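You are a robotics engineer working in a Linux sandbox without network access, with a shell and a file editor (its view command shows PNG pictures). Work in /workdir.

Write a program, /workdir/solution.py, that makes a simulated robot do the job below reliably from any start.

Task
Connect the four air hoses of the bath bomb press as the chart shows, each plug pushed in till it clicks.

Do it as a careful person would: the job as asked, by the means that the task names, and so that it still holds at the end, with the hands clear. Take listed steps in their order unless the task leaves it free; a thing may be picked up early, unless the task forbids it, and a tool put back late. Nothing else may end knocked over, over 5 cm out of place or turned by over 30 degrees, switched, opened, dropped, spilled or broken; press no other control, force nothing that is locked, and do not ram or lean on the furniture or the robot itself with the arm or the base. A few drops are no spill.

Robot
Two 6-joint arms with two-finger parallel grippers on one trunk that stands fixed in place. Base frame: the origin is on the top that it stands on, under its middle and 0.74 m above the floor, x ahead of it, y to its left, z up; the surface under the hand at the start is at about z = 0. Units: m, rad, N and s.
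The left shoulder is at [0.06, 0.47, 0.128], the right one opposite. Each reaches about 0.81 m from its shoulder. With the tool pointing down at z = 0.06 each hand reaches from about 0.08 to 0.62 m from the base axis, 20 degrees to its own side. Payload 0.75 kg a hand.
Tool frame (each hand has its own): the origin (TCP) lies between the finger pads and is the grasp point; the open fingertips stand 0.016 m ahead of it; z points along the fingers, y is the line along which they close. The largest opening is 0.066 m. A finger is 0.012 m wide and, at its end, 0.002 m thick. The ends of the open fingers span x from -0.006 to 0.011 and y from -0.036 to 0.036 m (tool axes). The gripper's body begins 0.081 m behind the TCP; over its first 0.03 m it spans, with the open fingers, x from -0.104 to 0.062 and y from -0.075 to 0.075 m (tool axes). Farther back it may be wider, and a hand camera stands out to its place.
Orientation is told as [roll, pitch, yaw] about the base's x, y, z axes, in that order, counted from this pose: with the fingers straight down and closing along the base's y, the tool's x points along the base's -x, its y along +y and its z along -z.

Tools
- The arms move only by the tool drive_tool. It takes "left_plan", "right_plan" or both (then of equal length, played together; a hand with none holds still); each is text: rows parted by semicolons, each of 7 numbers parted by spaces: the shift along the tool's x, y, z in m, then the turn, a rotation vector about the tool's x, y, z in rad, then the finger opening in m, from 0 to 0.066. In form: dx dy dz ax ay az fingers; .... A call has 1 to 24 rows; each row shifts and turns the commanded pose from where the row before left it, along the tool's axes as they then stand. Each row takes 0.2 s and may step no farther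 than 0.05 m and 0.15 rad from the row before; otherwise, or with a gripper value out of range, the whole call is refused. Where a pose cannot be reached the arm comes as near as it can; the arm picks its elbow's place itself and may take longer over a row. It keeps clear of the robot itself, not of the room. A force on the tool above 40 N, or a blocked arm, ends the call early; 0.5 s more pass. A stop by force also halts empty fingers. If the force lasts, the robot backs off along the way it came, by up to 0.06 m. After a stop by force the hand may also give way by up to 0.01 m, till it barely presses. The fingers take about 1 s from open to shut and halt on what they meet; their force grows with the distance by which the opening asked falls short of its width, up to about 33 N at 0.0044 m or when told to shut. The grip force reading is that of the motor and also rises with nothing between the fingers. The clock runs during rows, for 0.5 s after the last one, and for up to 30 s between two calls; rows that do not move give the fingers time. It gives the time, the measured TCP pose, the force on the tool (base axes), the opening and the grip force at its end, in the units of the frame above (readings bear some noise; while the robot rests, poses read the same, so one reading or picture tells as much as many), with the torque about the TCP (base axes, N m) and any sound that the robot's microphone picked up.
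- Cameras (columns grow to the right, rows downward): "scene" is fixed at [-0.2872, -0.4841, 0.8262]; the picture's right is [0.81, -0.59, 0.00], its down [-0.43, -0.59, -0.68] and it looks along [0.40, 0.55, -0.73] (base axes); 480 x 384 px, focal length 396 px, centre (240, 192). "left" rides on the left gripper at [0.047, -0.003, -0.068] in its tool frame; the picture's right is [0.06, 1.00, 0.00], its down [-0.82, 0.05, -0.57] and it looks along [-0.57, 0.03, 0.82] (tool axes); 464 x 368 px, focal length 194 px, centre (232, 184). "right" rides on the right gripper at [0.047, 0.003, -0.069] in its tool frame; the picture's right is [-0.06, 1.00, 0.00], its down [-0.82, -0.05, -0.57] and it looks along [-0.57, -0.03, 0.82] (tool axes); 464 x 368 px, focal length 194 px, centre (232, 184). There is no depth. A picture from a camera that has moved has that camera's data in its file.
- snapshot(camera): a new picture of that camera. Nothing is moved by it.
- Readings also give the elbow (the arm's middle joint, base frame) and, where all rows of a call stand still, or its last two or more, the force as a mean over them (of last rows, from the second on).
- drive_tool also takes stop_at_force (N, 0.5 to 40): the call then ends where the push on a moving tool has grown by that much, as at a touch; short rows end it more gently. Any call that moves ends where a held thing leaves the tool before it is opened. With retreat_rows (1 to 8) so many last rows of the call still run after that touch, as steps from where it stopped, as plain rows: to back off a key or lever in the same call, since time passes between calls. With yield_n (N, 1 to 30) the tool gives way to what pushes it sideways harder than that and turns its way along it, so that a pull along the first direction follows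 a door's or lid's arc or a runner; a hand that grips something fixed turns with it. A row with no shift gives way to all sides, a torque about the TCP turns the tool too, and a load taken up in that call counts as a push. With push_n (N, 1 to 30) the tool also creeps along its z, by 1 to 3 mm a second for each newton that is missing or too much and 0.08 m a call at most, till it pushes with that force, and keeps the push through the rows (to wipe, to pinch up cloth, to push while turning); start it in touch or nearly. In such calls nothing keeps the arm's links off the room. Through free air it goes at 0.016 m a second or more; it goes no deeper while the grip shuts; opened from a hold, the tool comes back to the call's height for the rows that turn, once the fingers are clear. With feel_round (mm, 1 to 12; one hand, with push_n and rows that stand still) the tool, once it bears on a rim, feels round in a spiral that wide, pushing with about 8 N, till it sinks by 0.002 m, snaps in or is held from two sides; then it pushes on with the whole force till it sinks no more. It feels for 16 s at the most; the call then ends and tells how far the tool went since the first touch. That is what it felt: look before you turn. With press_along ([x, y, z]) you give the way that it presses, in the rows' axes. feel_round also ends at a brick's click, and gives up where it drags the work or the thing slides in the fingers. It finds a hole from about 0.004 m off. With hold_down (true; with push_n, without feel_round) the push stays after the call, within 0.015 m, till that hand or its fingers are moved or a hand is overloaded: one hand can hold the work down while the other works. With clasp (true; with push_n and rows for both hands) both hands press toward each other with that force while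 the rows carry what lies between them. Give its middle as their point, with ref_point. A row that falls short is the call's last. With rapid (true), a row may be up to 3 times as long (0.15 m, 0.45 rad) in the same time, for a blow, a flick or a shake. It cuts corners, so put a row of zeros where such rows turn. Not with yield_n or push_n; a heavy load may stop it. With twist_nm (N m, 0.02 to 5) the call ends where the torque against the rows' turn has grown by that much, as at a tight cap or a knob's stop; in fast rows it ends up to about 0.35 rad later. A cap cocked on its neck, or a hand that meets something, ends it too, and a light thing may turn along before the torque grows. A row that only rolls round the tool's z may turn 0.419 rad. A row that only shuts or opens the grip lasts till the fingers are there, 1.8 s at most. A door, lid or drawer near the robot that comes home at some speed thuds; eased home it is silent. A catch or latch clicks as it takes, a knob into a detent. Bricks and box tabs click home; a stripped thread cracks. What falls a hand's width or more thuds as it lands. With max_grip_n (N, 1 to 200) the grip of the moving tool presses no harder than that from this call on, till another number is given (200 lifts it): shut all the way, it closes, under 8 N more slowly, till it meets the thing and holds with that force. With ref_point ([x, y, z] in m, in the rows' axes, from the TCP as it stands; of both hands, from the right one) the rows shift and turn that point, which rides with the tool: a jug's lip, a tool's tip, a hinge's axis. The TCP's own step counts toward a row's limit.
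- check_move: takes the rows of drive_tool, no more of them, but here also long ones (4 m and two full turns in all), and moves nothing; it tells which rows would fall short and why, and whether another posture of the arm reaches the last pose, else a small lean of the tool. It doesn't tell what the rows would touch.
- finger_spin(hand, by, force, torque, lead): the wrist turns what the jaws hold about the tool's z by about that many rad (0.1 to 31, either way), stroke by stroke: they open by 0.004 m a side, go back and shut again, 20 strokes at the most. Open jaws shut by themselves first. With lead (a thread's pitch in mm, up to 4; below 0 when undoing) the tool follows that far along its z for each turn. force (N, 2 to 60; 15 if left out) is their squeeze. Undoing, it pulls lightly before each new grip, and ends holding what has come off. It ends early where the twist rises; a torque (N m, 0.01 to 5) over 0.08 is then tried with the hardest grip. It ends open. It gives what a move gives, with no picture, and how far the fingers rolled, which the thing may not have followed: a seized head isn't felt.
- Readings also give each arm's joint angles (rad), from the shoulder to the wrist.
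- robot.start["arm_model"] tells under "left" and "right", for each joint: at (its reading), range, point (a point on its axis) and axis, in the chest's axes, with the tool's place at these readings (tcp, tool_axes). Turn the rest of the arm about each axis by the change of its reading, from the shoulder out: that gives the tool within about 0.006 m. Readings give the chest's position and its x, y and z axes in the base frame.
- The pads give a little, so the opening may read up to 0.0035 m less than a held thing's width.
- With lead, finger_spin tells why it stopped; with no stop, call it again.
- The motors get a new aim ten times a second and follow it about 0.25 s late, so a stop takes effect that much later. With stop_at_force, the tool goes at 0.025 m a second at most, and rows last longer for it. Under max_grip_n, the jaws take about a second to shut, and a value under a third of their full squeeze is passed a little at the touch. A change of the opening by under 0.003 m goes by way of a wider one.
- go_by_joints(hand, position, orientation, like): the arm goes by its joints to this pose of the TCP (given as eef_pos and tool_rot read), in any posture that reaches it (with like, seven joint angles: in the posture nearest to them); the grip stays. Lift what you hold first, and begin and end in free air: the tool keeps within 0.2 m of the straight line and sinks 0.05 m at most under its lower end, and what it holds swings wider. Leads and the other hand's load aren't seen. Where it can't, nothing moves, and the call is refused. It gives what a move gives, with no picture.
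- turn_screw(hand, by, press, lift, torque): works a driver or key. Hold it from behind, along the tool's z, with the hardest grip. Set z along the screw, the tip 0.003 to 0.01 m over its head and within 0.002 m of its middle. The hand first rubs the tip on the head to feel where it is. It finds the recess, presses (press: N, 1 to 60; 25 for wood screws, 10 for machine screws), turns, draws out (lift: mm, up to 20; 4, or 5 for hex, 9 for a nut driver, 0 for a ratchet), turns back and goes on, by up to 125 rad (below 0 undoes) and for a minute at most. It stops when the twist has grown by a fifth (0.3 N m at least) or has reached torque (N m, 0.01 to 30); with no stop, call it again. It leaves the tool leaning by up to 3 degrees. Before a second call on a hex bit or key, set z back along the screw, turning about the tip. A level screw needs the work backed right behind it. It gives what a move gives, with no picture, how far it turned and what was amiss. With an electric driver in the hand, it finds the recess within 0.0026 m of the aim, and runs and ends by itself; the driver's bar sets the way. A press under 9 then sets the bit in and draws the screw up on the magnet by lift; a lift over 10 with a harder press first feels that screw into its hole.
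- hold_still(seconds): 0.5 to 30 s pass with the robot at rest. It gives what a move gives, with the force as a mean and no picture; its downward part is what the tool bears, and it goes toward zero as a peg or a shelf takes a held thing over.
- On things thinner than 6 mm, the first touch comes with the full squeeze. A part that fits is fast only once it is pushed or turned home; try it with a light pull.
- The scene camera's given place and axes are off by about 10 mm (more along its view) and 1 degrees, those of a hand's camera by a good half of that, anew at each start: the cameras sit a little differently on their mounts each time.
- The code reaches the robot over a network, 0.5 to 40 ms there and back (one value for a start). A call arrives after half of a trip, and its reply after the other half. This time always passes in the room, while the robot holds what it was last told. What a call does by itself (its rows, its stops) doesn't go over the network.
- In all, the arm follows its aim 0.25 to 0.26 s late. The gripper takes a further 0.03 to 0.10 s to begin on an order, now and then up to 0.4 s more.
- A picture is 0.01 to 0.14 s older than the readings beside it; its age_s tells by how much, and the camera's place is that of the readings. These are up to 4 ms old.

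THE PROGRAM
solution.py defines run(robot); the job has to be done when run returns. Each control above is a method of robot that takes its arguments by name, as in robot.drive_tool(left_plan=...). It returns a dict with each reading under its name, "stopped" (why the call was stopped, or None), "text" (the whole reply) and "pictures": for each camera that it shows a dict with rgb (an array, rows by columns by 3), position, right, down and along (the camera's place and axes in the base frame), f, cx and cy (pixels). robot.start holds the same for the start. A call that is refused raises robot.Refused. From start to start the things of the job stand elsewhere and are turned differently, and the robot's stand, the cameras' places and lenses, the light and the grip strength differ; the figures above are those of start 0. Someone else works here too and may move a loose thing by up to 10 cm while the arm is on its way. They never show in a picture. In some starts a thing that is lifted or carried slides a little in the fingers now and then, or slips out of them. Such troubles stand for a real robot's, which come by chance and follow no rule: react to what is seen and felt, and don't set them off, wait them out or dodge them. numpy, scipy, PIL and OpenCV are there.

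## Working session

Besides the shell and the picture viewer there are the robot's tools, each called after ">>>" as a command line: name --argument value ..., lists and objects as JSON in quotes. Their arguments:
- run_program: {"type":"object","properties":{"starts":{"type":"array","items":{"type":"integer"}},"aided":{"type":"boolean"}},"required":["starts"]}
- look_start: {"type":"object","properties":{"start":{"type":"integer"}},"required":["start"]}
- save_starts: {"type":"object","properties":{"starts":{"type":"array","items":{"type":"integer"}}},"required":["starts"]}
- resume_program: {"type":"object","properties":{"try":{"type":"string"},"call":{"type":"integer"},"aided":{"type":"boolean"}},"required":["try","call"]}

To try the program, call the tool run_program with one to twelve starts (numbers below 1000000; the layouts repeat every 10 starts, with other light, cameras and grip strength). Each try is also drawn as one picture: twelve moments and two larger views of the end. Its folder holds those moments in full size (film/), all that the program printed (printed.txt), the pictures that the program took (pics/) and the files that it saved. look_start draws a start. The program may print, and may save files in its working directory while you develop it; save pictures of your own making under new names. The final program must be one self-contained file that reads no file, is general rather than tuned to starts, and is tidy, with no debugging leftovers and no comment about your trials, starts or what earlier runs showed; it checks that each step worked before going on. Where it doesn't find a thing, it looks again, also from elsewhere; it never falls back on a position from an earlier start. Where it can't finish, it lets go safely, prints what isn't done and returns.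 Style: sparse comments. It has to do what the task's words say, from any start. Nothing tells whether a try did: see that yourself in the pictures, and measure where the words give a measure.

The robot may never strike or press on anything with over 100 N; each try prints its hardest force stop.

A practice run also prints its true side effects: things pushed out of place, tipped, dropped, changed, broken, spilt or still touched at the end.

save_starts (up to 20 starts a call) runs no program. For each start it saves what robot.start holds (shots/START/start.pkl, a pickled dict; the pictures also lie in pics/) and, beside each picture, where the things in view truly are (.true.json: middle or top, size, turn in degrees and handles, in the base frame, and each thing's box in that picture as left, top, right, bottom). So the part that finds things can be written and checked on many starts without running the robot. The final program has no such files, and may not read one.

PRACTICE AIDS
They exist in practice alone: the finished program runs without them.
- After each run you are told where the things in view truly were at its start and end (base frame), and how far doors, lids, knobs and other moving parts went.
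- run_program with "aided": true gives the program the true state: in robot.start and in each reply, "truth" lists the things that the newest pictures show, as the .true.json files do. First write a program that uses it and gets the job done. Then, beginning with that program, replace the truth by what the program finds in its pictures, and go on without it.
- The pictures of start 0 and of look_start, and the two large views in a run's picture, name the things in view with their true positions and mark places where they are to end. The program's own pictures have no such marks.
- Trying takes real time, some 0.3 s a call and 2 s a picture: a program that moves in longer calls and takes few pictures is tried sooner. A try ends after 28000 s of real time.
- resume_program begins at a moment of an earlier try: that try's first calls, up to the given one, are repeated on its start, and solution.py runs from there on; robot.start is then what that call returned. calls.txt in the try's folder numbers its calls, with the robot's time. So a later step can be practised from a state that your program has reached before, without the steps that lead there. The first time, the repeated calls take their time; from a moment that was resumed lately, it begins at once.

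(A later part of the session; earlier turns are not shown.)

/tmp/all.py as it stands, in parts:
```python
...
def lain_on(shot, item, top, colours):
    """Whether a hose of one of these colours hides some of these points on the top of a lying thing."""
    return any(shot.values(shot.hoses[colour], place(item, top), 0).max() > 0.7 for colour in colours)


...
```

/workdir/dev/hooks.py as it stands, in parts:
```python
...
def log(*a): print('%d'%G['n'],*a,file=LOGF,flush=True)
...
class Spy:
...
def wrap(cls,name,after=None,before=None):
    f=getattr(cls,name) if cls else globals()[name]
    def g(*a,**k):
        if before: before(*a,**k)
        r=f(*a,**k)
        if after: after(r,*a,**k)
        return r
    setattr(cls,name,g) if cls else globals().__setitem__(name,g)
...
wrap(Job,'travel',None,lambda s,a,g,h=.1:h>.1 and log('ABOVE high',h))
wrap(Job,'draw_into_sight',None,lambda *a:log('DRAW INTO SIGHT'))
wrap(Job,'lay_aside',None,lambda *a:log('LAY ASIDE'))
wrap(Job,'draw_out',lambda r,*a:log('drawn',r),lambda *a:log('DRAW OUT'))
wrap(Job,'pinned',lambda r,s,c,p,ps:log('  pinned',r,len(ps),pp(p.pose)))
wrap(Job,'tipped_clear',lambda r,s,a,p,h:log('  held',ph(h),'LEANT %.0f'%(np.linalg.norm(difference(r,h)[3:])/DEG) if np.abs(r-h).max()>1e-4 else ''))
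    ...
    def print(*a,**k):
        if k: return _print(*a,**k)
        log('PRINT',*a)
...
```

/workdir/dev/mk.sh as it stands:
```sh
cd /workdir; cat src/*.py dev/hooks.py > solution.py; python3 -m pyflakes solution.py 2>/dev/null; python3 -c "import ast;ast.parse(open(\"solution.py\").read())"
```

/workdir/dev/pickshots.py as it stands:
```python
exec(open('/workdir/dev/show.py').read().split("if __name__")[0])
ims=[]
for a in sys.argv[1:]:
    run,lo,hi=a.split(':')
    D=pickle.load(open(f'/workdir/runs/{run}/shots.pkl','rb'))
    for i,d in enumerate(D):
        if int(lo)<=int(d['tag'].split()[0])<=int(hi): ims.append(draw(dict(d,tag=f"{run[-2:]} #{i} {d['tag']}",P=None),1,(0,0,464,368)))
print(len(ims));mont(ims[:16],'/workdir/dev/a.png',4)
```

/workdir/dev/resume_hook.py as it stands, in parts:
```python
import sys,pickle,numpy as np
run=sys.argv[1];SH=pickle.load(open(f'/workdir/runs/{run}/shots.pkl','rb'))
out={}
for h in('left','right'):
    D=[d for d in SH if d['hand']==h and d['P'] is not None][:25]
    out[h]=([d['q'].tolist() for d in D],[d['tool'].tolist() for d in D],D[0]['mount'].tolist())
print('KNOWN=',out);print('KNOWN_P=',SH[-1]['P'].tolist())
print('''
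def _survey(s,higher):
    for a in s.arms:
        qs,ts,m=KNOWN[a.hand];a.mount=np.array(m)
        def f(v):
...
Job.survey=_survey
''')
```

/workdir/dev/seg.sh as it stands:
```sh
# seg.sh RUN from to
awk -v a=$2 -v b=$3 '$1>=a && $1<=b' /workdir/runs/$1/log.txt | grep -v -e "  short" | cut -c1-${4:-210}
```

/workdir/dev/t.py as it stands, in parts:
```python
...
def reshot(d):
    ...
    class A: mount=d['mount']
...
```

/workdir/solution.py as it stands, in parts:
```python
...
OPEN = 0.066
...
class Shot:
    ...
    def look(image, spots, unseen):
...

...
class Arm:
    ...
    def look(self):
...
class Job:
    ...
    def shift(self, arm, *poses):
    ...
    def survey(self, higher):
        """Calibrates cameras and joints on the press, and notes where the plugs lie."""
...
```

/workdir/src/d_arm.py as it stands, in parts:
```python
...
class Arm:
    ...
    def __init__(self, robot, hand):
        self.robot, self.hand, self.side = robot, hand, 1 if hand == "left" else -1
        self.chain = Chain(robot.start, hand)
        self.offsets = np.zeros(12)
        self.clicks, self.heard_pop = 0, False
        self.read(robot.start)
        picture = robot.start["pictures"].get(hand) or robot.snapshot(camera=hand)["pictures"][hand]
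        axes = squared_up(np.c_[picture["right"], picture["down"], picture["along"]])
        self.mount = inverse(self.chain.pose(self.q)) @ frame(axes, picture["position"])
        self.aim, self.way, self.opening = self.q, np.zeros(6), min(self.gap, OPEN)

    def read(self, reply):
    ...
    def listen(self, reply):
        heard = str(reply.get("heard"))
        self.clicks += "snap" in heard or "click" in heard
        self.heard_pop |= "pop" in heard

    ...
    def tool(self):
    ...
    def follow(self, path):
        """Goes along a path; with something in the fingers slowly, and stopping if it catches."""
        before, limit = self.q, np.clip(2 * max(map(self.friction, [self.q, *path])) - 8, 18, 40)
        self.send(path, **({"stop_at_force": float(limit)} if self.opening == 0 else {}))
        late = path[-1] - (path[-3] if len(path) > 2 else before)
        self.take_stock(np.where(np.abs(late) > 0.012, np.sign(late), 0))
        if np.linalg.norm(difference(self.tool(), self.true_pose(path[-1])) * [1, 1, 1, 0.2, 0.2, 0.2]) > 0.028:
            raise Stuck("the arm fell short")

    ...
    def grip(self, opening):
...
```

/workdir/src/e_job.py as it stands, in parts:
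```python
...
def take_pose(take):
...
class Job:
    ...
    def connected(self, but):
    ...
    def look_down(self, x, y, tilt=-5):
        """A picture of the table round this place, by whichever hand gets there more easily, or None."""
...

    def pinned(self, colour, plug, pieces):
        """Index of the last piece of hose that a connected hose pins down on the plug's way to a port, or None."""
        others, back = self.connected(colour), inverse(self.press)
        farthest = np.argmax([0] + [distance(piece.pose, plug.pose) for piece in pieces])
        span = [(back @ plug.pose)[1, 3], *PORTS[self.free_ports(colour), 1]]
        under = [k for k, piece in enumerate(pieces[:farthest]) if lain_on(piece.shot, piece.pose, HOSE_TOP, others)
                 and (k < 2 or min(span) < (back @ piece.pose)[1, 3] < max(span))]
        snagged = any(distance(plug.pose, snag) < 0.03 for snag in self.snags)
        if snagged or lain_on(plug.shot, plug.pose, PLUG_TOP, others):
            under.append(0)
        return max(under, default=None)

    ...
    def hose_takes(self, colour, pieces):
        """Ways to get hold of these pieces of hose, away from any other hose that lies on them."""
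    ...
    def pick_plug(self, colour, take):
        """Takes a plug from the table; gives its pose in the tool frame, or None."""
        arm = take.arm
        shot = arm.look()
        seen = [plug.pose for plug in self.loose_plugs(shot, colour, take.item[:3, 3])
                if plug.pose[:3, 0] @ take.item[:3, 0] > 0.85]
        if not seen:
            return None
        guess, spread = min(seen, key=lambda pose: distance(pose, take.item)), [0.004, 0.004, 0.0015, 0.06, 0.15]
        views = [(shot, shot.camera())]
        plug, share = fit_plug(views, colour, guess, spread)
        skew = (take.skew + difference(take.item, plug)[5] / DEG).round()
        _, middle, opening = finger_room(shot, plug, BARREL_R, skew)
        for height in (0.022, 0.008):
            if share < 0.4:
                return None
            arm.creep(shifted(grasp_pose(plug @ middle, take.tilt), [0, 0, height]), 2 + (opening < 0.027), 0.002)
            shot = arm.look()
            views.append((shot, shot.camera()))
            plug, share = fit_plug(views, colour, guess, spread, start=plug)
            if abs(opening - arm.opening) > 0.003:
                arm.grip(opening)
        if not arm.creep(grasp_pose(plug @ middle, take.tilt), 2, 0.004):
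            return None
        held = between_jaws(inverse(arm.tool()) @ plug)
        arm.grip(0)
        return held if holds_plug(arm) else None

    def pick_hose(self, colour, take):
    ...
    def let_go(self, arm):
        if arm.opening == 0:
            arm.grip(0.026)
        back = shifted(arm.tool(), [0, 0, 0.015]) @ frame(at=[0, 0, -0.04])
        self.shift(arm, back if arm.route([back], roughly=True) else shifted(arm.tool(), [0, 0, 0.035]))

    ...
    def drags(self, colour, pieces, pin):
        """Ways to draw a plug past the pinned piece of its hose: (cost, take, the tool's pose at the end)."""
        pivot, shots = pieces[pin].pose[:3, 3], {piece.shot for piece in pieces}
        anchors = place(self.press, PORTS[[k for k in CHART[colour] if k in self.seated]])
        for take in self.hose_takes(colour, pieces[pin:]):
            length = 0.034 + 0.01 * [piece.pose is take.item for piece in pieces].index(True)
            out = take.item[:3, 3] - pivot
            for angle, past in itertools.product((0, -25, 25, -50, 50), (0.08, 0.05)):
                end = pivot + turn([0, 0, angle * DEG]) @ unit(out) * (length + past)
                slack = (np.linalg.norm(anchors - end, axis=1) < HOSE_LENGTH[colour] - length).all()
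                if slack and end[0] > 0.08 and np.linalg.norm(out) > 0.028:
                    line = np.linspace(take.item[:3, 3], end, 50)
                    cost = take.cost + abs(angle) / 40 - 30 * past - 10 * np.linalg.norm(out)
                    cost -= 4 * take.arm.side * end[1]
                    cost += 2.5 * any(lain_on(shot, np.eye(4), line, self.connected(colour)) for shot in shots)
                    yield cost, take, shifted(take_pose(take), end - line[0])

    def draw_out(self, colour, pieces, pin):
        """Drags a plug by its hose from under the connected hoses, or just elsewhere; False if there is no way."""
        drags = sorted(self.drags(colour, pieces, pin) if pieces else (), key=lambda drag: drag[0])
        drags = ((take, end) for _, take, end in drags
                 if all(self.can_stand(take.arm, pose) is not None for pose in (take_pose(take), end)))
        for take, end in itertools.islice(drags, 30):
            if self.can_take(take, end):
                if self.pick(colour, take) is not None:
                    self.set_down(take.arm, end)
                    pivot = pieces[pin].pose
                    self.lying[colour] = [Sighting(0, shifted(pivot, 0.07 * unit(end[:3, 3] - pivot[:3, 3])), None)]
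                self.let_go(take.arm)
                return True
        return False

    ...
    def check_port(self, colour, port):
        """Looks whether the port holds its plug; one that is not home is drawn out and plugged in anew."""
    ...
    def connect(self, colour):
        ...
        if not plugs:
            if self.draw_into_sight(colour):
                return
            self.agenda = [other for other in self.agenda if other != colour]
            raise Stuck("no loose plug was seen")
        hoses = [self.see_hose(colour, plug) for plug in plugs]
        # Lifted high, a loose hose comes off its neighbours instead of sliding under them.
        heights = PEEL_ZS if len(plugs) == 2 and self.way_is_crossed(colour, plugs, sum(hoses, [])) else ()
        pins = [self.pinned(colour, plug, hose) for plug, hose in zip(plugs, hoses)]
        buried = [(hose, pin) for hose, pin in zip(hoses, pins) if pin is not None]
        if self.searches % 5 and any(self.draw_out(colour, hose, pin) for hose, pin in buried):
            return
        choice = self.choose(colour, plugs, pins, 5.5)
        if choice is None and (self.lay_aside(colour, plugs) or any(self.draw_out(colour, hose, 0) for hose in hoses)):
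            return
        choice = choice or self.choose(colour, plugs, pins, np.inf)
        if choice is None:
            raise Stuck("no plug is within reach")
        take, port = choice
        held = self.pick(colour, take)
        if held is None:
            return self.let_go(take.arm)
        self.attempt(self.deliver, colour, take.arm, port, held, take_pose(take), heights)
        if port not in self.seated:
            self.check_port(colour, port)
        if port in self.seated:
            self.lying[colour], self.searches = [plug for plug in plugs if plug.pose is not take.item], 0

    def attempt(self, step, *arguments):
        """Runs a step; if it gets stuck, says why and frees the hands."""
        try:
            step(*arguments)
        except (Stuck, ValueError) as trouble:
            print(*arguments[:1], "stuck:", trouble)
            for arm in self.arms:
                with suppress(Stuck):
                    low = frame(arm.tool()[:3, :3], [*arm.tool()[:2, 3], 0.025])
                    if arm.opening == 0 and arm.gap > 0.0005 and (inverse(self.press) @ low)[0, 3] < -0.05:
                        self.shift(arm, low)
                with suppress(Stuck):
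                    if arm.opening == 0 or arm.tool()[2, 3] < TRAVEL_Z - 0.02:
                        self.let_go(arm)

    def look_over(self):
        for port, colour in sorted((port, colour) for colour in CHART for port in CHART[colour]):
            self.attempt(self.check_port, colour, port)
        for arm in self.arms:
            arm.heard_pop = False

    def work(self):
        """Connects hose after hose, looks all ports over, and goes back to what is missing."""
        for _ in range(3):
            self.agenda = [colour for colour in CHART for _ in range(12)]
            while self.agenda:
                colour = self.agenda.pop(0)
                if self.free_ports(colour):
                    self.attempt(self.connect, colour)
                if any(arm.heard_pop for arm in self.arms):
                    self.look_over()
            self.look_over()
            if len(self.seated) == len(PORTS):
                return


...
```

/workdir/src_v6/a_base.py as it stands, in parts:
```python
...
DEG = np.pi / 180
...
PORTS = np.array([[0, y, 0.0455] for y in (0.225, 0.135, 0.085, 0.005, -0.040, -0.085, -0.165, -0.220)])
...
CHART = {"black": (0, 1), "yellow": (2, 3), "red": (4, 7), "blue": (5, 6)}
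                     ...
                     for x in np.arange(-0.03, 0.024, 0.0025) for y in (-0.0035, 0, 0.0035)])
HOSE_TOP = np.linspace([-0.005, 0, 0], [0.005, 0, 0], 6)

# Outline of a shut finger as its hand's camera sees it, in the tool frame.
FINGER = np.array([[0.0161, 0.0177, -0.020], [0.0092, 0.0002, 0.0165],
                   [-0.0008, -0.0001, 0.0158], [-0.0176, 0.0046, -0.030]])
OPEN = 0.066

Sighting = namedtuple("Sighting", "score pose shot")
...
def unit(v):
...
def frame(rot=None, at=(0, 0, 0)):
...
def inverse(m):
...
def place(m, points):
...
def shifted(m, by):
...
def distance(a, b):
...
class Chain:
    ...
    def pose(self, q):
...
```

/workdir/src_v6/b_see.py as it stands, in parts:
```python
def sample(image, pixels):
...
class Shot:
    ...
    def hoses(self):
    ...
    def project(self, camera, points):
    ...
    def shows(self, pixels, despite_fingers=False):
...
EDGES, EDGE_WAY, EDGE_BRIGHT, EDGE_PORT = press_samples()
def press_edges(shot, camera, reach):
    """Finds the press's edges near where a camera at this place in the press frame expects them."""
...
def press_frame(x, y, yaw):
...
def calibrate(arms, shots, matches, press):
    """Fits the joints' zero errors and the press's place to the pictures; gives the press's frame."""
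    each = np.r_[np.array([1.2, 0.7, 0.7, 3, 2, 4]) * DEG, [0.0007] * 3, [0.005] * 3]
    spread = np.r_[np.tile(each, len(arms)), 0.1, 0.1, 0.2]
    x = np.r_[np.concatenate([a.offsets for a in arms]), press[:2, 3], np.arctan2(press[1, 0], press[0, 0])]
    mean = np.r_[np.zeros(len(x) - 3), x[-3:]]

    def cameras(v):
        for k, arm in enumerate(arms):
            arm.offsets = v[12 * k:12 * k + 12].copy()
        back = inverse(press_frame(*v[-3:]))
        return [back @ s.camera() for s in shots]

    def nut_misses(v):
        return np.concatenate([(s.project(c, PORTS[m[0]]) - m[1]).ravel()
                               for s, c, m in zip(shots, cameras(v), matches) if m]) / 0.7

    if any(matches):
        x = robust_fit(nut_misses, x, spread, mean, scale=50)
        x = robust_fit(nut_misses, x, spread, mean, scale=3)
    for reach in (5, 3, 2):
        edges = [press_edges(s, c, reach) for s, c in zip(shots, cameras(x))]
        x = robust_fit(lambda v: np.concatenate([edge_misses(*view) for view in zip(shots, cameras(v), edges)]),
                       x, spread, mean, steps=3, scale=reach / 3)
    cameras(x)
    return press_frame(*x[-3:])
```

```bash
cd /workdir && cp -r src src_v7 && python3 - <<'E'
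def sub(p,a,b,n=1):
    s=open(p).read();assert s.count(a)==n,(p,a,s.count(a));open(p,'w').write(s.replace(a,b))
p='src/a_base.py'
sub(p,'''HOSE_TOP = np.linspace([-0.005, 0, 0], [0.005, 0, 0], 6)
''','''HOSE_TOP = np.linspace([-0.005, 0, 0], [0.005, 0, 0], 6)
HOSE_AND_SIDES = np.vstack([HOSE_TOP + [0, y, 0] for y in (-0.007, 0, 0.007)])
''')
sub(p,'OPEN = 0.066\n','# A hose is only pinched, so that it slips before it can drag the press along.\nOPEN, PINCH, SHUT = 0.066, 0.003, 0\n')

p='src/b_see.py'
sub(p,'''    x = np.r_[np.concatenate([a.offsets for a in arms]), press[:2, 3], np.arctan2(press[1, 0], press[0, 0])]
''','''    x = np.hstack([arm.offsets for arm in arms] + [press[:2, 3], np.arctan2(press[1, 0], press[0, 0])])
''')
s=open(p).read()
s+='''

def follow_press(shots, press):
    """The press's frame if it may have been shifted a little, from the edges of its blocks."""
    side = np.arange(-0.03, 0.031, 0.002)
    places = np.array([press @ press_frame(*v) for v in itertools.product(side, side, np.arange(-4, 5) * DEG)])
    contrast = np.zeros(len(places))
    for shot in shots:
        camera, soft = inverse(press) @ shot.camera(), cv2.GaussianBlur(shot.rgb[..., 2], (0, 0), 1)
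        use = press_edges(shot, camera, 2)[3] & (EDGE_PORT < 0)
        normals = shot.normals(camera, EDGES, EDGE_WAY, EDGE_BRIGHT)[1][use]
        px = shot.project(shot.camera(), EDGES[use] @ places[:, :3, :3].transpose(0, 2, 1) + places[:, None, :3, 3])
        rise = sample(soft, px + 2 * normals) - sample(soft, px - 2 * normals)
        contrast += (np.clip(rise, -0.1, 0.25) * shot.shows(px)).sum(1)
    if contrast[len(places) // 2] >= 0.9 * contrast.max():
        return press
    return calibrate([], shots, [], places[contrast.argmax()])
'''
open(p,'w').write(s)

p='src/d_arm.py'
sub(p,'self.clicks, self.heard_pop = 0, False','self.clicks, self.mishap = 0, False')
sub(p,'self.heard_pop |= "pop" in heard','self.mishap |= "pop" in heard')
sub(p,'if self.opening == 0 else {}','if self.opening <= PINCH else {}')

p='src/e_job.py'
sub(p,'''    def pinned(self, colour, plug, pieces):
''','''    def pinned(self, colour, plug, pieces, twin):
''')
sub(p,'''        under = [k for k, piece in enumerate(pieces[:farthest]) if lain_on(piece.shot, piece.pose, HOSE_TOP, others)
                 and (k < 2 or min(span) < (back @ piece.pose)[1, 3] < max(span))]
''','''        under = []
        for k, (_, piece, shot) in enumerate(pieces[:farthest]):
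            # Where both strands cross a hose together, the upper one hides whether the lower one passes under it.
            doubled = any(distance(piece, other.pose) < 0.01 for other in twin)
            if lain_on(shot, piece, HOSE_AND_SIDES if doubled else HOSE_TOP, others):
                under += [k] * bool(k < 2 or min(span) < (back @ piece)[1, 3] < max(span))
''')
sub(p,'''        pins = [self.pinned(colour, plug, hose) for plug, hose in zip(plugs, hoses)]
''','''        twins = hoses[::-1] if len(hoses) == 2 else [[]]
        pins = [self.pinned(colour, *each) for each in zip(plugs, hoses, twins)]
''')
sub(p,'''        arm.grip(0)
        return held if 0.0005 < arm.gap < 0.004 else None
''','''        arm.grip(PINCH)
        return held if 0.0003 < arm.gap - PINCH < 0.0035 else None
''')
sub(p,'arm.grip(0)\n','arm.grip(SHUT)\n',2)
sub(p,'''        if arm.opening == 0:
            arm.grip(0.026)''','''        if arm.opening <= PINCH:
            arm.grip(0.026)''')
sub(p,'if arm.opening == 0 and arm.gap > 0.0005 and (inverse','if arm.opening <= PINCH and arm.gap > 0.0005 and (inverse')
sub(p,'if arm.opening == 0 or arm.tool()','if arm.opening <= PINCH or arm.tool()')
sub(p,'''        """Ways to draw a plug past the pinned piece of its hose: (cost, take, the tool's pose at the end)."""
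        pivot, shots = pieces[pin].pose[:3, 3], {piece.shot for piece in pieces}
        anchors = place(self.press, PORTS[[k for k in CHART[colour] if k in self.seated]])
        for take in self.hose_takes(colour, pieces[pin:]):
            length = 0.034 + 0.01 * [piece.pose is take.item for piece in pieces].index(True)
            out = take.item[:3, 3] - pivot
''','''        """Ways to draw a plug past its pin and the crossings beyond: (cost, take, the tool's last pose, the plug's)."""
        shots, others = {piece.shot for piece in pieces}, self.connected(colour)
        anchors = place(self.press, PORTS[[k for k in CHART[colour] if k in self.seated]])
        crossings = [k for k, (_, piece, shot) in enumerate(pieces) if lain_on(shot, piece, HOSE_AND_SIDES, others)]
        for take in self.hose_takes(colour, pieces[pin:]):
            index = [piece.pose is take.item for piece in pieces].index(True)
            pivot = pieces[max([pin] + [k for k in crossings if k < index - 2])].pose[:3, 3]
            length, out = 0.034 + 0.01 * index, take.item[:3, 3] - pivot
''')
sub(p,'''                    cost += 2.5 * any(lain_on(shot, np.eye(4), line, self.connected(colour)) for shot in shots)
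                    yield cost, take, shifted(take_pose(take), end - line[0])
''','''                    cost += 2.5 * any(lain_on(shot, np.eye(4), line, others) for shot in shots)
                    lands = frame(at=pivot + past * unit(end - pivot))
                    yield cost, take, shifted(take_pose(take), end - line[0]), lands
''')
sub(p,'''        drags = ((take, end) for _, take, end in drags
''','''        drags = ((take, end, lands) for _, take, end, lands in drags
''')
sub(p,'for take, end in itertools.islice(drags, 30):','for take, end, lands in itertools.islice(drags, 30):')
sub(p,'''                    pivot = pieces[pin].pose
                    self.lying[colour] = [Sighting(0, shifted(pivot, 0.07 * unit(end[:3, 3] - pivot[:3, 3])), None)]
''','''                    self.lying[colour] = [Sighting(0, lands, None)]
''')
sub(p,'''        if port not in self.seated:
            self.check_port(colour, port)
        if port in self.seated:
''','''        take.arm.mishap |= port not in self.seated
        if port in self.seated:
''')
sub(p,'''            print(*arguments[:1], "stuck:", trouble)
            for arm in self.arms:
''','''            print(*arguments[:1], "stuck:", trouble)
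            for arm in self.arms:
                arm.mishap |= isinstance(trouble, Caught) or arm.opening <= PINCH
''')
sub(p,'''    def look_over(self):
        for port''','''    def check_press(self):
        places = place(self.press, [[-0.13, y, 0] for y in (0.16, 0.05, -0.05, -0.16)])
        self.press = follow_press([shot for x, y, _ in places if (shot := self.look_down(x, y))], self.press)

    def look_over(self):
        """Makes sure of the press's place and of what each port holds."""
        self.attempt(self.check_press)
        for port''')
sub(p,'arm.heard_pop = False','arm.mishap = False')
sub(p,'any(arm.heard_pop for','any(arm.mishap for')
p='dev/hooks.py'
sub(p,"lambda r,s,c,p,ps:log('  pinned'","lambda r,s,c,p,ps,tw:log('  pinned'")
sub(p,"wrap(Job,'draw_into_sight'","wrap(Job,'check_press',lambda r,s:log('PRESS AT',pp(s.press)))\nwrap(Job,'draw_into_sight'")
E
bash dev/mk.sh; awk 'length>120' src/*.py; grep -n "opening == 0\|grip(0)" src/*.py
cat > dev/follow.py <<'E'
exec(open('/workdir/dev/t.py').read())
import time
def pp(p): return '(%.1f %.1f y%.2f)'%(*p[:2,3]*1e3,np.arctan2(p[1,0],p[0,0])/DEG)
rng=np.random.default_rng(0)
for r in sorted(glob.glob('/workdir/runs/033_*')+glob.glob('/workdir/runs/030_*')):
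    SH=pickle.load(open(r+'/shots.pkl','rb'));P=SH[-1]['P'];shots=[reshot(SH[k]) for k in (-7,-6,-4,-2)]
    o=[]
    for v in [np.zeros(3)]+[rng.uniform(-1,1,3)*s for s in ([.003,.003,.005],[.01,.01,.02],[.025,.025,.05])]:
        t=time.time();G=P@press_frame(*v);Q=follow_press(shots,G)
        o.append('%.1f>%.1f'%tuple(1e3*np.linalg.norm(place(A,PORTS)-place(P,PORTS),axis=1).max() for A in (G,Q)))
    print(r[-14:],o,'%.1fs'%(time.time()-t),pp(Q) if '646' in r else '')
E
python3 dev/follow.py
```

```text
30_start120566 ['0.0>0.0', '2.3>2.3', '14.8>0.3', '13.1>0.3'] 0.5s 
/030_start2839 ['0.0>0.0', '4.2>4.2', '13.1>1.9', '25.0>1.9'] 0.5s 
030_start33384 ['0.0>0.0', '2.3>2.3', '9.5>1.0', '17.6>1.0'] 0.5s 
/030_start4475 ['0.0>0.0', '3.4>3.4', '7.4>0.5', '15.4>0.5'] 0.5s 
/030_start5170 ['0.0>0.0', '2.6>0.4', '4.6>0.4', '10.8>0.4'] 0.5s 
/030_start6657 ['0.0>0.0', '3.1>3.1', '12.8>0.3', '29.7>0.3'] 0.5s 
030_start70412 ['0.0>0.0', '2.4>2.4', '11.3>0.3', '20.3>0.3'] 0.5s 
/030_start8231 ['0.0>0.0', '1.5>1.5', '11.4>0.2', '30.0>0.2'] 0.5s 
s/030_start913 ['0.0>0.0', '2.8>2.8', '6.4>0.4', '28.2>0.4'] 0.6s 
030_start91748 ['0.0>0.0', '0.7>0.7', '5.9>0.6', '32.8>0.6'] 0.5s 
s/033_start200 ['0.0>0.0', '4.6>0.3', '14.9>0.3', '35.3>0.3'] 0.5s 
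s/033_start203 ['0.0>0.0', '2.5>2.5', '11.7>0.5', '11.7>0.5'] 0.5s 
s/033_start206 ['0.0>0.0', '3.3>0.3', '14.4>0.3', '22.4>0.3'] 0.6s 
s/033_start208 ['0.0>0.0', '4.1>0.2', '7.4>0.2', '15.1>0.2'] 0.6s 
s/033_start209 ['0.0>0.0', '3.6>3.6', '5.0>0.5', '20.5>0.5'] 0.6s 
s/033_start310 ['0.0>0.0', '2.1>2.1', '10.0>0.4', '21.4>0.4'] 0.5s 
s/033_start316 ['0.0>0.0', '2.9>2.9', '9.5>0.5', '34.4>0.5'] 0.3s 
s/033_start426 ['0.0>0.0', '1.9>1.9', '14.2>0.5', '24.3>0.5'] 0.5s 
s/033_start536 ['0.0>0.0', '2.9>0.8', '8.5>0.8', '22.6>0.8'] 0.4s 
s/033_start646 ['0.0>12.7', '3.8>12.7', '11.0>12.7', '35.5>12.7'] 0.4s (321.4 76.5 y-2.86)
```

```bash
cd /workdir && python3 - <<'E'
def sub(p,a,b,n=1):
    s=open(p).read();assert s.count(a)==n,(p,a,s.count(a));open(p,'w').write(s.replace(a,b))
sub('src/b_see.py','''    if contrast[len(places) // 2] >= 0.9 * contrast.max():
        return press
    return calibrate([], shots, [], places[contrast.argmax()])
''','''    guess = places[contrast.argmax()] if contrast[len(places) // 2] < 0.9 * contrast.max() else press
    fitted = calibrate([], shots, [], guess)
    return fitted if np.abs(place(fitted, PORTS) - place(press, PORTS)).max() > 0.0015 else press
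''')
E
bash dev/mk.sh; python3 dev/follow.py | cut -c1-100
```

```text
30_start120566 ['0.0>0.0', '2.3>0.3', '14.8>0.3', '13.1>0.3'] 0.4s 
/030_start2839 ['0.0>1.9', '4.2>1.9', '13.1>1.9', '25.0>1.9'] 0.5s 
030_start33384 ['0.0>0.0', '2.3>1.0', '9.5>1.0', '17.6>1.0'] 0.4s 
/030_start4475 ['0.0>0.0', '3.4>0.5', '7.4>0.5', '15.4>0.5'] 0.4s 
/030_start5170 ['0.0>0.0', '2.6>0.4', '4.6>0.4', '10.8>0.4'] 0.4s 
/030_start6657 ['0.0>0.0', '3.1>0.3', '12.8>0.3', '29.7>0.3'] 0.4s 
030_start70412 ['0.0>0.0', '2.4>0.3', '11.3>0.3', '20.3>0.3'] 0.4s 
/030_start8231 ['0.0>0.0', '1.5>1.5', '11.4>0.2', '30.0>0.2'] 0.4s 
s/030_start913 ['0.0>0.0', '2.8>0.4', '6.4>0.4', '28.2>0.4'] 0.4s 
030_start91748 ['0.0>0.0', '0.7>0.7', '5.9>0.6', '32.8>0.6'] 0.6s 
s/033_start200 ['0.0>0.0', '4.6>0.3', '14.9>0.3', '35.3>0.3'] 0.5s 
s/033_start203 ['0.0>0.0', '2.5>0.5', '11.7>0.5', '11.7>0.5'] 0.5s 
s/033_start206 ['0.0>0.0', '3.3>0.3', '14.4>0.3', '22.4>0.3'] 0.6s 
s/033_start208 ['0.0>0.0', '4.1>0.2', '7.4>0.2', '15.1>0.2'] 0.6s 
s/033_start209 ['0.0>0.0', '3.6>0.5', '5.0>0.5', '20.5>0.5'] 0.6s 
s/033_start310 ['0.0>0.0', '2.1>0.4', '10.0>0.4', '21.4>0.4'] 0.5s 
s/033_start316 ['0.0>0.0', '2.9>0.5', '9.5>0.5', '34.4>0.5'] 0.3s 
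s/033_start426 ['0.0>0.0', '1.9>0.5', '14.2>0.5', '24.3>0.5'] 0.5s 
s/033_start536 ['0.0>0.0', '2.9>0.8', '8.5>0.8', '22.6>0.8'] 0.5s 
s/033_start646 ['0.0>12.7', '3.8>12.7', '11.0>12.7', '35.5>12.7'] 0.5s (321.4 76.5 y-2.86)
```

>>> run_program --starts '[646,120566,536,756]'

```text
start 646: the program ran to its end; ended at 599 s after 460 calls; force stops 0; side effects: none; picture: runs/034_start646/film.png
truly, at the start (base frame, m): black air hose middle [0.139, 0.051, 0.005]; black hose plug middle [0.154, 0.169, 0.007], turned -15.0 degrees; black hose plug middle [0.193, 0.159, 0.007], turned -15.0 degrees; yellow air hose middle [0.175, -0.038, 0.006]; yellow hose plug middle [0.204, 0.076, 0.007], turned -22.0 degrees; yellow hose plug middle [0.241, 0.061, 0.007], turned -22.0 degrees; red air hose middle [0.134, 0.01, 0.004]; red hose plug middle [0.063, 0.142, 0.007], turned 22.0 degrees; red hose plug middle [0.101, 0.156, 0.007], turned 21.0 degrees; blue air hose middle [0.197, -0.298, 0.003]; blue hose plug middle [0.091, -0.296, 0.007], turned 80.0 degrees; blue hose plug middle [0.1, -0.254, 0.007], turned 78.0 degrees; bath bomb press middle [0.411, 0.084, 0.144], turned -93.0 degrees; kitchen roll middle [0.434, 0.49, 0.115], turned 110.0 degrees; box lid middle [0.444, 0.64, 0.057], turned -95.0 degrees; gift box middle [0.444, 0.64, 0.029], turned -95.0 degrees
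truly, at the end (base frame, m): black air hose middle [0.228, 0.222, 0.021]; black hose plug middle [0.319, 0.225, 0.045], turned -92.0 degrees; yellow air hose middle [0.217, 0.096, 0.021]; yellow hose plug middle [0.316, 0.175, 0.045], turned -93.0 degrees; yellow hose plug middle [0.31, 0.095, 0.045], turned -93.0 degrees; red air hose middle [0.246, -0.081, 0.026]; red hose plug middle [0.307, 0.05, 0.045], turned -92.0 degrees; red hose plug middle [0.298, -0.13, 0.045], turned -93.0 degrees; blue air hose middle [0.204, -0.031, 0.023]; blue hose plug middle [0.306, 0.006, 0.045], turned -95.0 degrees; blue hose plug middle [0.3, -0.075, 0.045], turned -93.0 degrees; kitchen roll middle [0.434, 0.49, 0.115], turned 110.0 degrees; bath bomb press middle [0.411, 0.084, 0.144], turned -93.0 degrees; box lid middle [0.444, 0.64, 0.057], turned -95.0 degrees; gift box middle [0.444, 0.64, 0.029], turned -95.0 degrees
seated 8 cpu 32

start 120566: the program ran to its end; ended at 1945 s after 1665 calls; force stops 5, the hardest at 52 N; side effects: red hose a is still touched; picture: runs/034_start120566/film.png
truly, at the start (base frame, m): black air hose middle [0.139, 0.051, 0.005]; black hose plug middle [0.155, 0.169, 0.007], turned -15.0 degrees; black hose plug middle [0.193, 0.159, 0.007], turned -15.0 degrees; yellow air hose middle [0.175, -0.038, 0.006]; yellow hose plug middle [0.204, 0.076, 0.007], turned -22.0 degrees; yellow hose plug middle [0.241, 0.061, 0.007], turned -22.0 degrees; red air hose middle [0.134, 0.01, 0.004]; red hose plug middle [0.063, 0.142, 0.007], turned 22.0 degrees; red hose plug middle [0.101, 0.156, 0.007], turned 21.0 degrees; blue air hose middle [0.197, -0.298, 0.003]; blue hose plug middle [0.091, -0.296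, 0.007], turned 80.0 degrees; blue hose plug middle [0.1, -0.254, 0.007], turned 78.0 degrees; kitchen roll middle [0.434, 0.49, 0.115], turned 110.0 degrees; bath bomb press middle [0.411, 0.084, 0.144], turned -93.0 degrees
truly, at the end (base frame, m): black air hose middle [0.319, 0.166, 0.036]; black hose plug middle [0.313, 0.299, 0.045], turned -90.0 degrees; yellow air hose middle [0.237, 0.066, 0.014]; yellow hose plug middle [0.309, 0.159, 0.045], turned -90.0 degrees; yellow hose plug middle [0.309, 0.079, 0.045], turned -91.0 degrees; red air hose middle [0.256, 0.026, 0.038]; red hose plug middle [0.258, 0.057, 0.022], turned -149.0 degrees; red hose plug middle [0.303, -0.146, 0.045], turned -92.0 degrees; blue air hose middle [0.248, 0.007, 0.029]; blue hose plug middle [0.307, -0.011, 0.045], turned -91.0 degrees; bath bomb press middle [0.408, 0.072, 0.144], turned -91.0 degrees; kitchen roll middle [0.434, 0.49, 0.115], turned 110.0 degrees; box lid middle [0.444, 0.64, 0.057], turned -95.0 degrees; gift box middle [0.444, 0.64, 0.029], turned -95.0 degrees
seated 6 cpu 153

start 536: the program ran to its end; ended at 654 s after 498 calls; force stops 0; side effects: none; picture: runs/034_start536/film.png
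truly, at the start (base frame, m): black air hose middle [0.139, 0.051, 0.005]; black hose plug middle [0.155, 0.169, 0.007], turned -15.0 degrees; black hose plug middle [0.193, 0.159, 0.007], turned -15.0 degrees; yellow air hose middle [0.175, -0.038, 0.006]; yellow hose plug middle [0.204, 0.076, 0.007], turned -22.0 degrees; yellow hose plug middle [0.241, 0.061, 0.007], turned -22.0 degrees; red air hose middle [0.134, 0.01, 0.004]; red hose plug middle [0.101, 0.156, 0.007], turned 21.0 degrees; blue air hose middle [0.197, -0.298, 0.003]; blue hose plug middle [0.091, -0.296, 0.007], turned 80.0 degrees; blue hose plug middle [0.1, -0.254, 0.007], turned 78.0 degrees; kitchen roll middle [0.434, 0.49, 0.115], turned 110.0 degrees; box lid middle [0.444, 0.64, 0.057], turned -95.0 degrees; bath bomb press middle [0.411, 0.084, 0.144], turned -93.0 degrees; gift box middle [0.444, 0.64, 0.029], turned -95.0 degrees
truly, at the end (base frame, m): black air hose middle [0.252, 0.204, 0.021]; black hose plug middle [0.324, 0.314, 0.045], turned -92.0 degrees; black hose plug middle [0.318, 0.225, 0.045], turned -92.0 degrees; yellow air hose middle [0.221, 0.092, 0.022]; yellow hose plug middle [0.315, 0.175, 0.045], turned -93.0 degrees; yellow hose plug middle [0.311, 0.095, 0.045], turned -93.0 degrees; red air hose middle [0.18, -0.02, 0.018]; red hose plug middle [0.298, -0.13, 0.045], turned 84.0 degrees; red hose plug middle [0.308, 0.05, 0.045], turned 89.0 degrees; blue air hose middle [0.205, -0.035, 0.023]; blue hose plug middle [0.306, 0.005, 0.045], turned -95.0 degrees; blue hose plug middle [0.301, -0.075, 0.045], turned -94.0 degrees; kitchen roll middle [0.434, 0.49, 0.115], turned 110.0 degrees; bath bomb press middle [0.411, 0.084, 0.144], turned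 -93.0 degrees; box lid middle [0.444, 0.64, 0.057], turned -95.0 degrees; gift box middle [0.444, 0.64, 0.029], turned -95.0 degrees
seated 8 cpu 37

start 756: the program ran to its end; ended at 582 s after 430 calls; force stops 0; side effects: none; picture: runs/034_start756/film.png
truly, at the start (base frame, m): black air hose middle [0.139, 0.051, 0.005]; black hose plug middle [0.155, 0.169, 0.007], turned -15.0 degrees; black hose plug middle [0.193, 0.159, 0.007], turned -15.0 degrees; yellow air hose middle [0.175, -0.038, 0.006]; yellow hose plug middle [0.204, 0.076, 0.007], turned -22.0 degrees; yellow hose plug middle [0.241, 0.061, 0.007], turned -22.0 degrees; red air hose middle [0.134, 0.01, 0.004]; red hose plug middle [0.063, 0.142, 0.007], turned 22.0 degrees; red hose plug middle [0.101, 0.156, 0.007], turned 21.0 degrees; blue air hose middle [0.197, -0.298, 0.003]; blue hose plug middle [0.091, -0.296, 0.007], turned 80.0 degrees; blue hose plug middle [0.1, -0.254, 0.007], turned 78.0 degrees; bath bomb press middle [0.411, 0.084, 0.144], turned -93.0 degrees; kitchen roll middle [0.434, 0.49, 0.115], turned 110.0 degrees
truly, at the end (base frame, m): black air hose middle [0.229, 0.221, 0.021]; black hose plug middle [0.324, 0.314, 0.045], turned -92.0 degrees; black hose plug middle [0.319, 0.225, 0.045], turned -92.0 degrees; yellow air hose middle [0.215, 0.097, 0.019]; yellow hose plug middle [0.315, 0.175, 0.045], turned -93.0 degrees; yellow hose plug middle [0.309, 0.095, 0.045], turned -93.0 degrees; red air hose middle [0.165, -0.037, 0.017]; red hose plug middle [0.309, 0.05, 0.045], turned 85.0 degrees; red hose plug middle [0.297, -0.13, 0.045], turned -93.0 degrees; blue air hose middle [0.205, -0.038, 0.022]; blue hose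 plug middle [0.306, 0.005, 0.045], turned -94.0 degrees; blue hose plug middle [0.301, -0.075, 0.045], turned -94.0 degrees; kitchen roll middle [0.434, 0.49, 0.115], turned 110.0 degrees; bath bomb press middle [0.411, 0.084, 0.144], turned -93.0 degrees; box lid middle [0.444, 0.64, 0.057], turned -95.0 degrees; gift box middle [0.444, 0.64, 0.029], turned -95.0 degrees
seated 8 cpu 34
```

```bash
cd /workdir && cat > dev/brief.sh <<'E'
# brief.sh RUN [from] [to]
awk -v a=${2:-0} -v b=${3:-99999} '$1>=a && $1<=b' /workdir/runs/$1/log.txt | grep -v "creep\|bear\|fit #\|  held\|at mouth\|room\|  short\|  port\|guarded\|  hose\|HEARD snap\|pushed\|insert\|checked.*True\|choose\|drawn True\|PRINT.*stopped\|^[0-9]* press" | sed 's/ p-*0.0//g; s/ 7.4//g; s/ \[\]$//; s/(the readings.*//; s/; the commanded.*//; s/stopped in row [0-9]* //; s/the force on the tool//; s/pick (.*) /pick /' | cut -c1-120
E
bash dev/brief.sh 034_start120566 170 520
```

```text
174 find #38 red ['1.00(94.5 181.5 y-150)', '0.83(112.5 216.0 y128)']
180   pinned None 3 (94.5 181.5 y-150)
180   pinned 7 23 (112.5 216.0 y128)
180 DRAW OUT
183 take right (195.5 2.1 3.0 y44) 0 0 hose 0.0
196 STOPPED (right hand): the held thing left the tool
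213 PRESS AT (325.0 84.3 0.0 y-4)
229 checked 4 False
232 checked 5 False
236 checked 6 False
239 checked 7 False
243 find #55 red ['1.00(94.5 181.5 y-158)', '0.86(115.5 213.0 y128)']
249   pinned None 4 (94.5 181.5 y-158)
249   pinned 7 23 (115.5 213.0 y128)
249 DRAW OUT
252 take right (213.5 10.9 3.0 y68) 0 0 hose 0.0
264 pick 0.0036 [-1.5 -2.  11.4]
265 STOPPED (right hand): the held thing left the tool
282 PRESS AT (325.0 84.3 0.0 y-4)
298 checked 4 False
301 checked 5 False
305 checked 6 False
308 checked 7 False
312 find #72 red ['1.00(97.5 183.0 y-150)', '0.93(112.5 216.0 y128)']
315   pinned None 3 (97.5 183.0 y-150)
315   pinned 8 18 (112.5 216.0 y128)
315 DRAW OUT
318 take right (217.4 65.5 3.0 y112) 0 0 hose 0.1
330 STOPPED (right hand): the held thing left the tool
347 PRESS AT (325.0 84.3 0.0 y-4)
363 checked 4 False
366 checked 5 False
370 checked 6 False
373 checked 7 False
377 find #88 red ['1.00(96.0 183.0 y-158)', '0.99(112.5 214.5 y128)']
383   pinned None 3 (96.0 183.0 y-158)
383   pinned 6 23 (112.5 214.5 y128)
383 DRAW OUT
386 take right (216.3 32.2 3.0 y92) 0 0 hose 0.0
400 pick None 0.0032 [ 0.1  4.7 14.1]
406 find #93 red ['1.00(94.5 181.5 y-158)', '0.96(114.0 214.5 y120)']
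412   pinned None 3 (94.5 181.5 y-158)
412   pinned 6 23 (114.0 214.5 y120)
414 take left (94.5 181.5 y-158) 0 25 plug 4.7
423 pick 0.0137 [-1.3 -0.3  2.9]
441 PRINT red plug clicked into valve A
446 find #100 red ['1.00(115.5 219.0 y128)']
449   pinned 12 23 (115.5 219.0 y128)
449 DRAW OUT
452 take right (213.1 64.1 3.0 y104) 180 0 hose 2.5
467 pick 0.005 [-0.1 -0.8 10.9]
469 set down (180.9 -174.2 16.6 y-76) 0.0036
472 STOPPED (right hand):  passed its limit at 41 N 
473 STOPPED (right hand):  passed its limit at 47 N 
474 STOPPED (right hand):  passed its limit at 52 N 
475 STOPPED (right hand):  passed its limit at 46 N 
476 STOPPED (right hand):  passed its limit at 44 N 
477 HEARD pop, pop, pop
480 checked 3 False
483 checked 4 False
486 checked 5 False
490 checked 6 False
493 checked 7 False
499 find #110 red ['1.00(225.0 -118.5 y15)', '0.93(201.0 -343.5 y52)']
502   pinned 1 21 (225.0 -118.5 y15)
502   pinned None 14 (201.0 -343.5 y52)
502 DRAW OUT
504 take right (144.5 -289.0 3.0 y75) 0 0 hose 0.0
514 pick 0.0065 [-5.3 -2.2 19.3]
516 set down (236.7 -411.3 16.6 y75) 0.0036
```

```bash
cd /workdir && bash dev/seg.sh 034_start120566 463 478 130 | grep -v PRINT; python3 dev/pickshots.py 034_start120566:446:486; sed -n 465,478p runs/034_start120566/calls.txt | tr '\n' ';'
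```

```text
463     creep [-0.3 -0.9  0.1 -0.4  0.  -0.1] [ 2.1  8.5 -0.4]
465     creep [ 0.3  1.   1.7  0.3 -0.1 -0.2] [-1.9 -4.4  3.8]
466     bear [-79.8  18.2 -40.2  21.9  25.6 -70.6] [ 0.   3.1 11.8]
467 pick (x-0.5 y-0.4 z15.1 tilt0.4 yaw-0.2) 0.005 [-0.1 -0.8 10.9]
468     guarded 40 573.8 [[-0.2, 2.3, 3.3]]
469     creep [ 0.5  3.1  2.   0.8 -0.3  0.2] [0.  3.8 4.8]
469 set down (180.9 -174.2 16.6 y-76 p0.0) 0.0036
471 drawn True
472 STOPPED stopped in row 9 (right hand): the force on the tool passed its limit at 41 N (the readings are from after the stop); 
473 STOPPED stopped in row 6 (right hand): the force on the tool passed its limit at 47 N (the readings are from after the stop); 
474 STOPPED stopped in row 5 (right hand): the force on the tool passed its limit at 52 N (the readings are from after the stop); 
475 STOPPED stopped in row 6 (right hand): the force on the tool passed its limit at 46 N (the readings are from after the stop); 
476 STOPPED stopped in row 5 (right hand): the force on the tool passed its limit at 44 N (the readings are from after the stop); 
477 HEARD pop, pop, pop
7
465 554.2 s drive_tool;466 555.2 s drive_tool;467 556.5 s drive_tool;468 573.8 s drive_tool;469 575.1 s drive_tool;470 577.0 s drive_tool;471 578.2 s drive_tool;472 581.2 s drive_tool;473 584.2 s drive_tool;474 585.9 s drive_tool;475 588.5 s drive_tool;476 590.8 s drive_tool;477 593.2 s drive_tool;478 593.2 s check_move;
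```

View /workdir/dev/a.png

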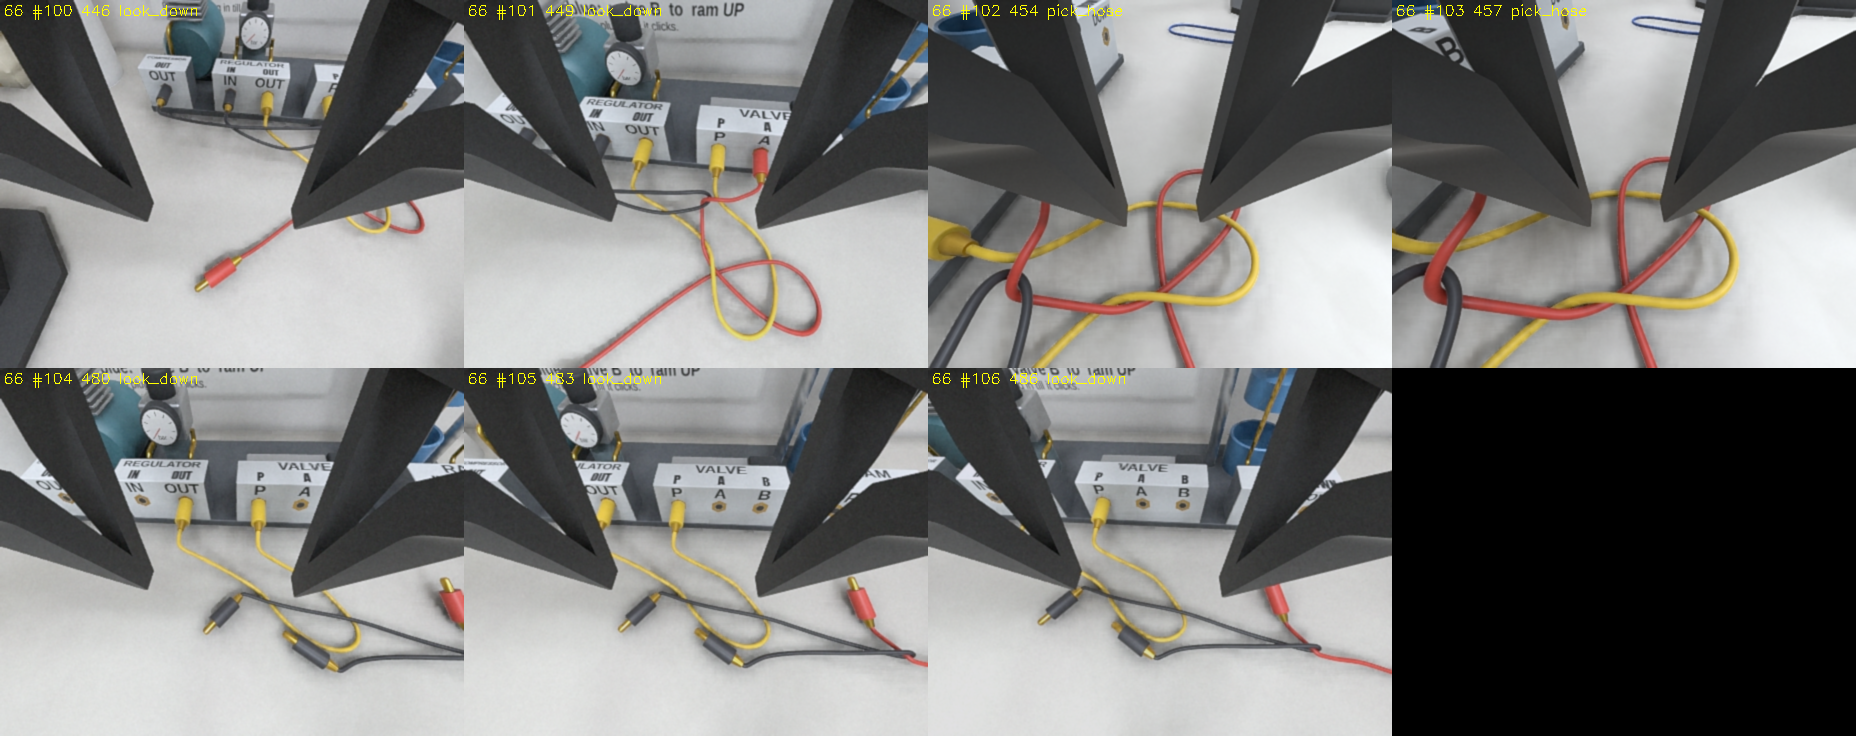

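```bash
cd /workdir && cat > dev/exp_hook.py <<'E'
def look_over_none(s): pass
def _exp(robot):
    job=Job(robot);Job.look_over=look_over_none;job.survey(0);arm=job.arms[1];arm.opening=min(arm.gap,OPEN)
    def see(t): log('SEE',t,pp(arm.tool()),arm.gap,arm.force);arm.look()
    try:
        see('start');arm.grip(0.04);see('open')
        arm.grip(0);see('shut');arm.grip(0.04);see('reopened')
        job.shift(arm,shifted(arm.tool(),[0,0,0.02]));see('up')
        job.shift(arm,shifted(arm.tool(),[0.01,0.04,0.0]));see('aside')
    except Stuck as e: log('STUCK',e)
_run=_exp
E
bash dev/mk.sh; python3 dev/resume_hook.py 033_start646 >> solution.py; cat dev/exp_hook.py >> solution.py
```

```text
(no output)
```

>>> resume_program --try "033_start646" --call 359

```text
start 646: the program ran to its end; ended at 513 s after 13 calls; force stops 0; side effects: none; picture: runs/035_start646/film.png
truly, at the start (base frame, m): black air hose middle [0.139, 0.051, 0.005]; black hose plug middle [0.154, 0.169, 0.007], turned -15.0 degrees; black hose plug middle [0.193, 0.159, 0.007], turned -15.0 degrees; yellow air hose middle [0.175, -0.038, 0.006]; yellow hose plug middle [0.204, 0.076, 0.007], turned -22.0 degrees; yellow hose plug middle [0.241, 0.061, 0.007], turned -22.0 degrees; red air hose middle [0.134, 0.01, 0.004]; red hose plug middle [0.063, 0.142, 0.007], turned 22.0 degrees; red hose plug middle [0.101, 0.156, 0.007], turned 21.0 degrees; blue air hose middle [0.197, -0.298, 0.003]; blue hose plug middle [0.091, -0.296, 0.007], turned 80.0 degrees; blue hose plug middle [0.1, -0.254, 0.007], turned 78.0 degrees; bath bomb press middle [0.411, 0.084, 0.144], turned -93.0 degrees; kitchen roll middle [0.434, 0.49, 0.115], turned 110.0 degrees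; box lid middle [0.444, 0.64, 0.057], turned -95.0 degrees; gift box middle [0.444, 0.64, 0.029], turned -95.0 degrees
truly, at the end (base frame, m): black air hose middle [0.247, 0.207, 0.021]; black hose plug middle [0.323, 0.314, 0.045], turned -92.0 degrees; black hose plug middle [0.319, 0.225, 0.045], turned -92.0 degrees; yellow air hose middle [0.252, 0.06, 0.024]; yellow hose plug middle [0.315, 0.174, 0.045], turned -91.0 degrees; yellow hose plug middle [0.311, 0.094, 0.045], turned -91.0 degrees; red air hose middle [0.201, -0.086, 0.011]; red hose plug middle [0.298, -0.129, 0.045], turned -94.0 degrees; red hose plug middle [0.212, 0.021, 0.008], turned -144.0 degrees; blue air hose middle [0.197, -0.298, 0.003]; blue hose plug middle [0.091, -0.296, 0.007], turned 80.0 degrees; blue hose plug middle [0.1, -0.254, 0.007], turned 78.0 degrees; kitchen roll middle [0.434, 0.49, 0.115], turned 110.0 degrees; bath bomb press middle [0.411, 0.084, 0.144], turned -93.0 degrees; box lid middle [0.444, 0.64, 0.057], turned -95.0 degrees; gift box middle [0.444, 0.64, 0.029], turned -95.0 degrees
seated 8 cpu 2
```

```bash
cd /workdir && cut -c1-120 runs/035_start646/log.txt; python3 dev/pickshots.py 035_start646:0:99
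```

```text
2 fit 8.642762687051489e-07
2 fit 1.030527150679611e-06
2 SEE start (136.8 -175.9 78.6 y164 p-0.5) 0.0264 [ 1.  -0.2 -5. ]
4 SEE open (136.5 -175.9 80.2 y164 p-0.5) 0.0404 [ 0.3 -1.4 -4. ]
6 SEE shut (137.0 -174.5 80.7 y164 p-0.5) 0.0016 [0.4 0.6 0.1]
8 SEE reopened (137.0 -174.2 81.0 y164 p-0.5) 0.0398 [ 1.2  1.6 -2.5]
10 SEE up (136.5 -174.9 100.9 y164 p-0.4) 0.0398 [ 0.5 -0.4 -4.1]
12 SEE aside (145.3 -136.2 100.9 y165 p-0.4) 0.0398 [-1.  -7.4 -1.4]
6
```

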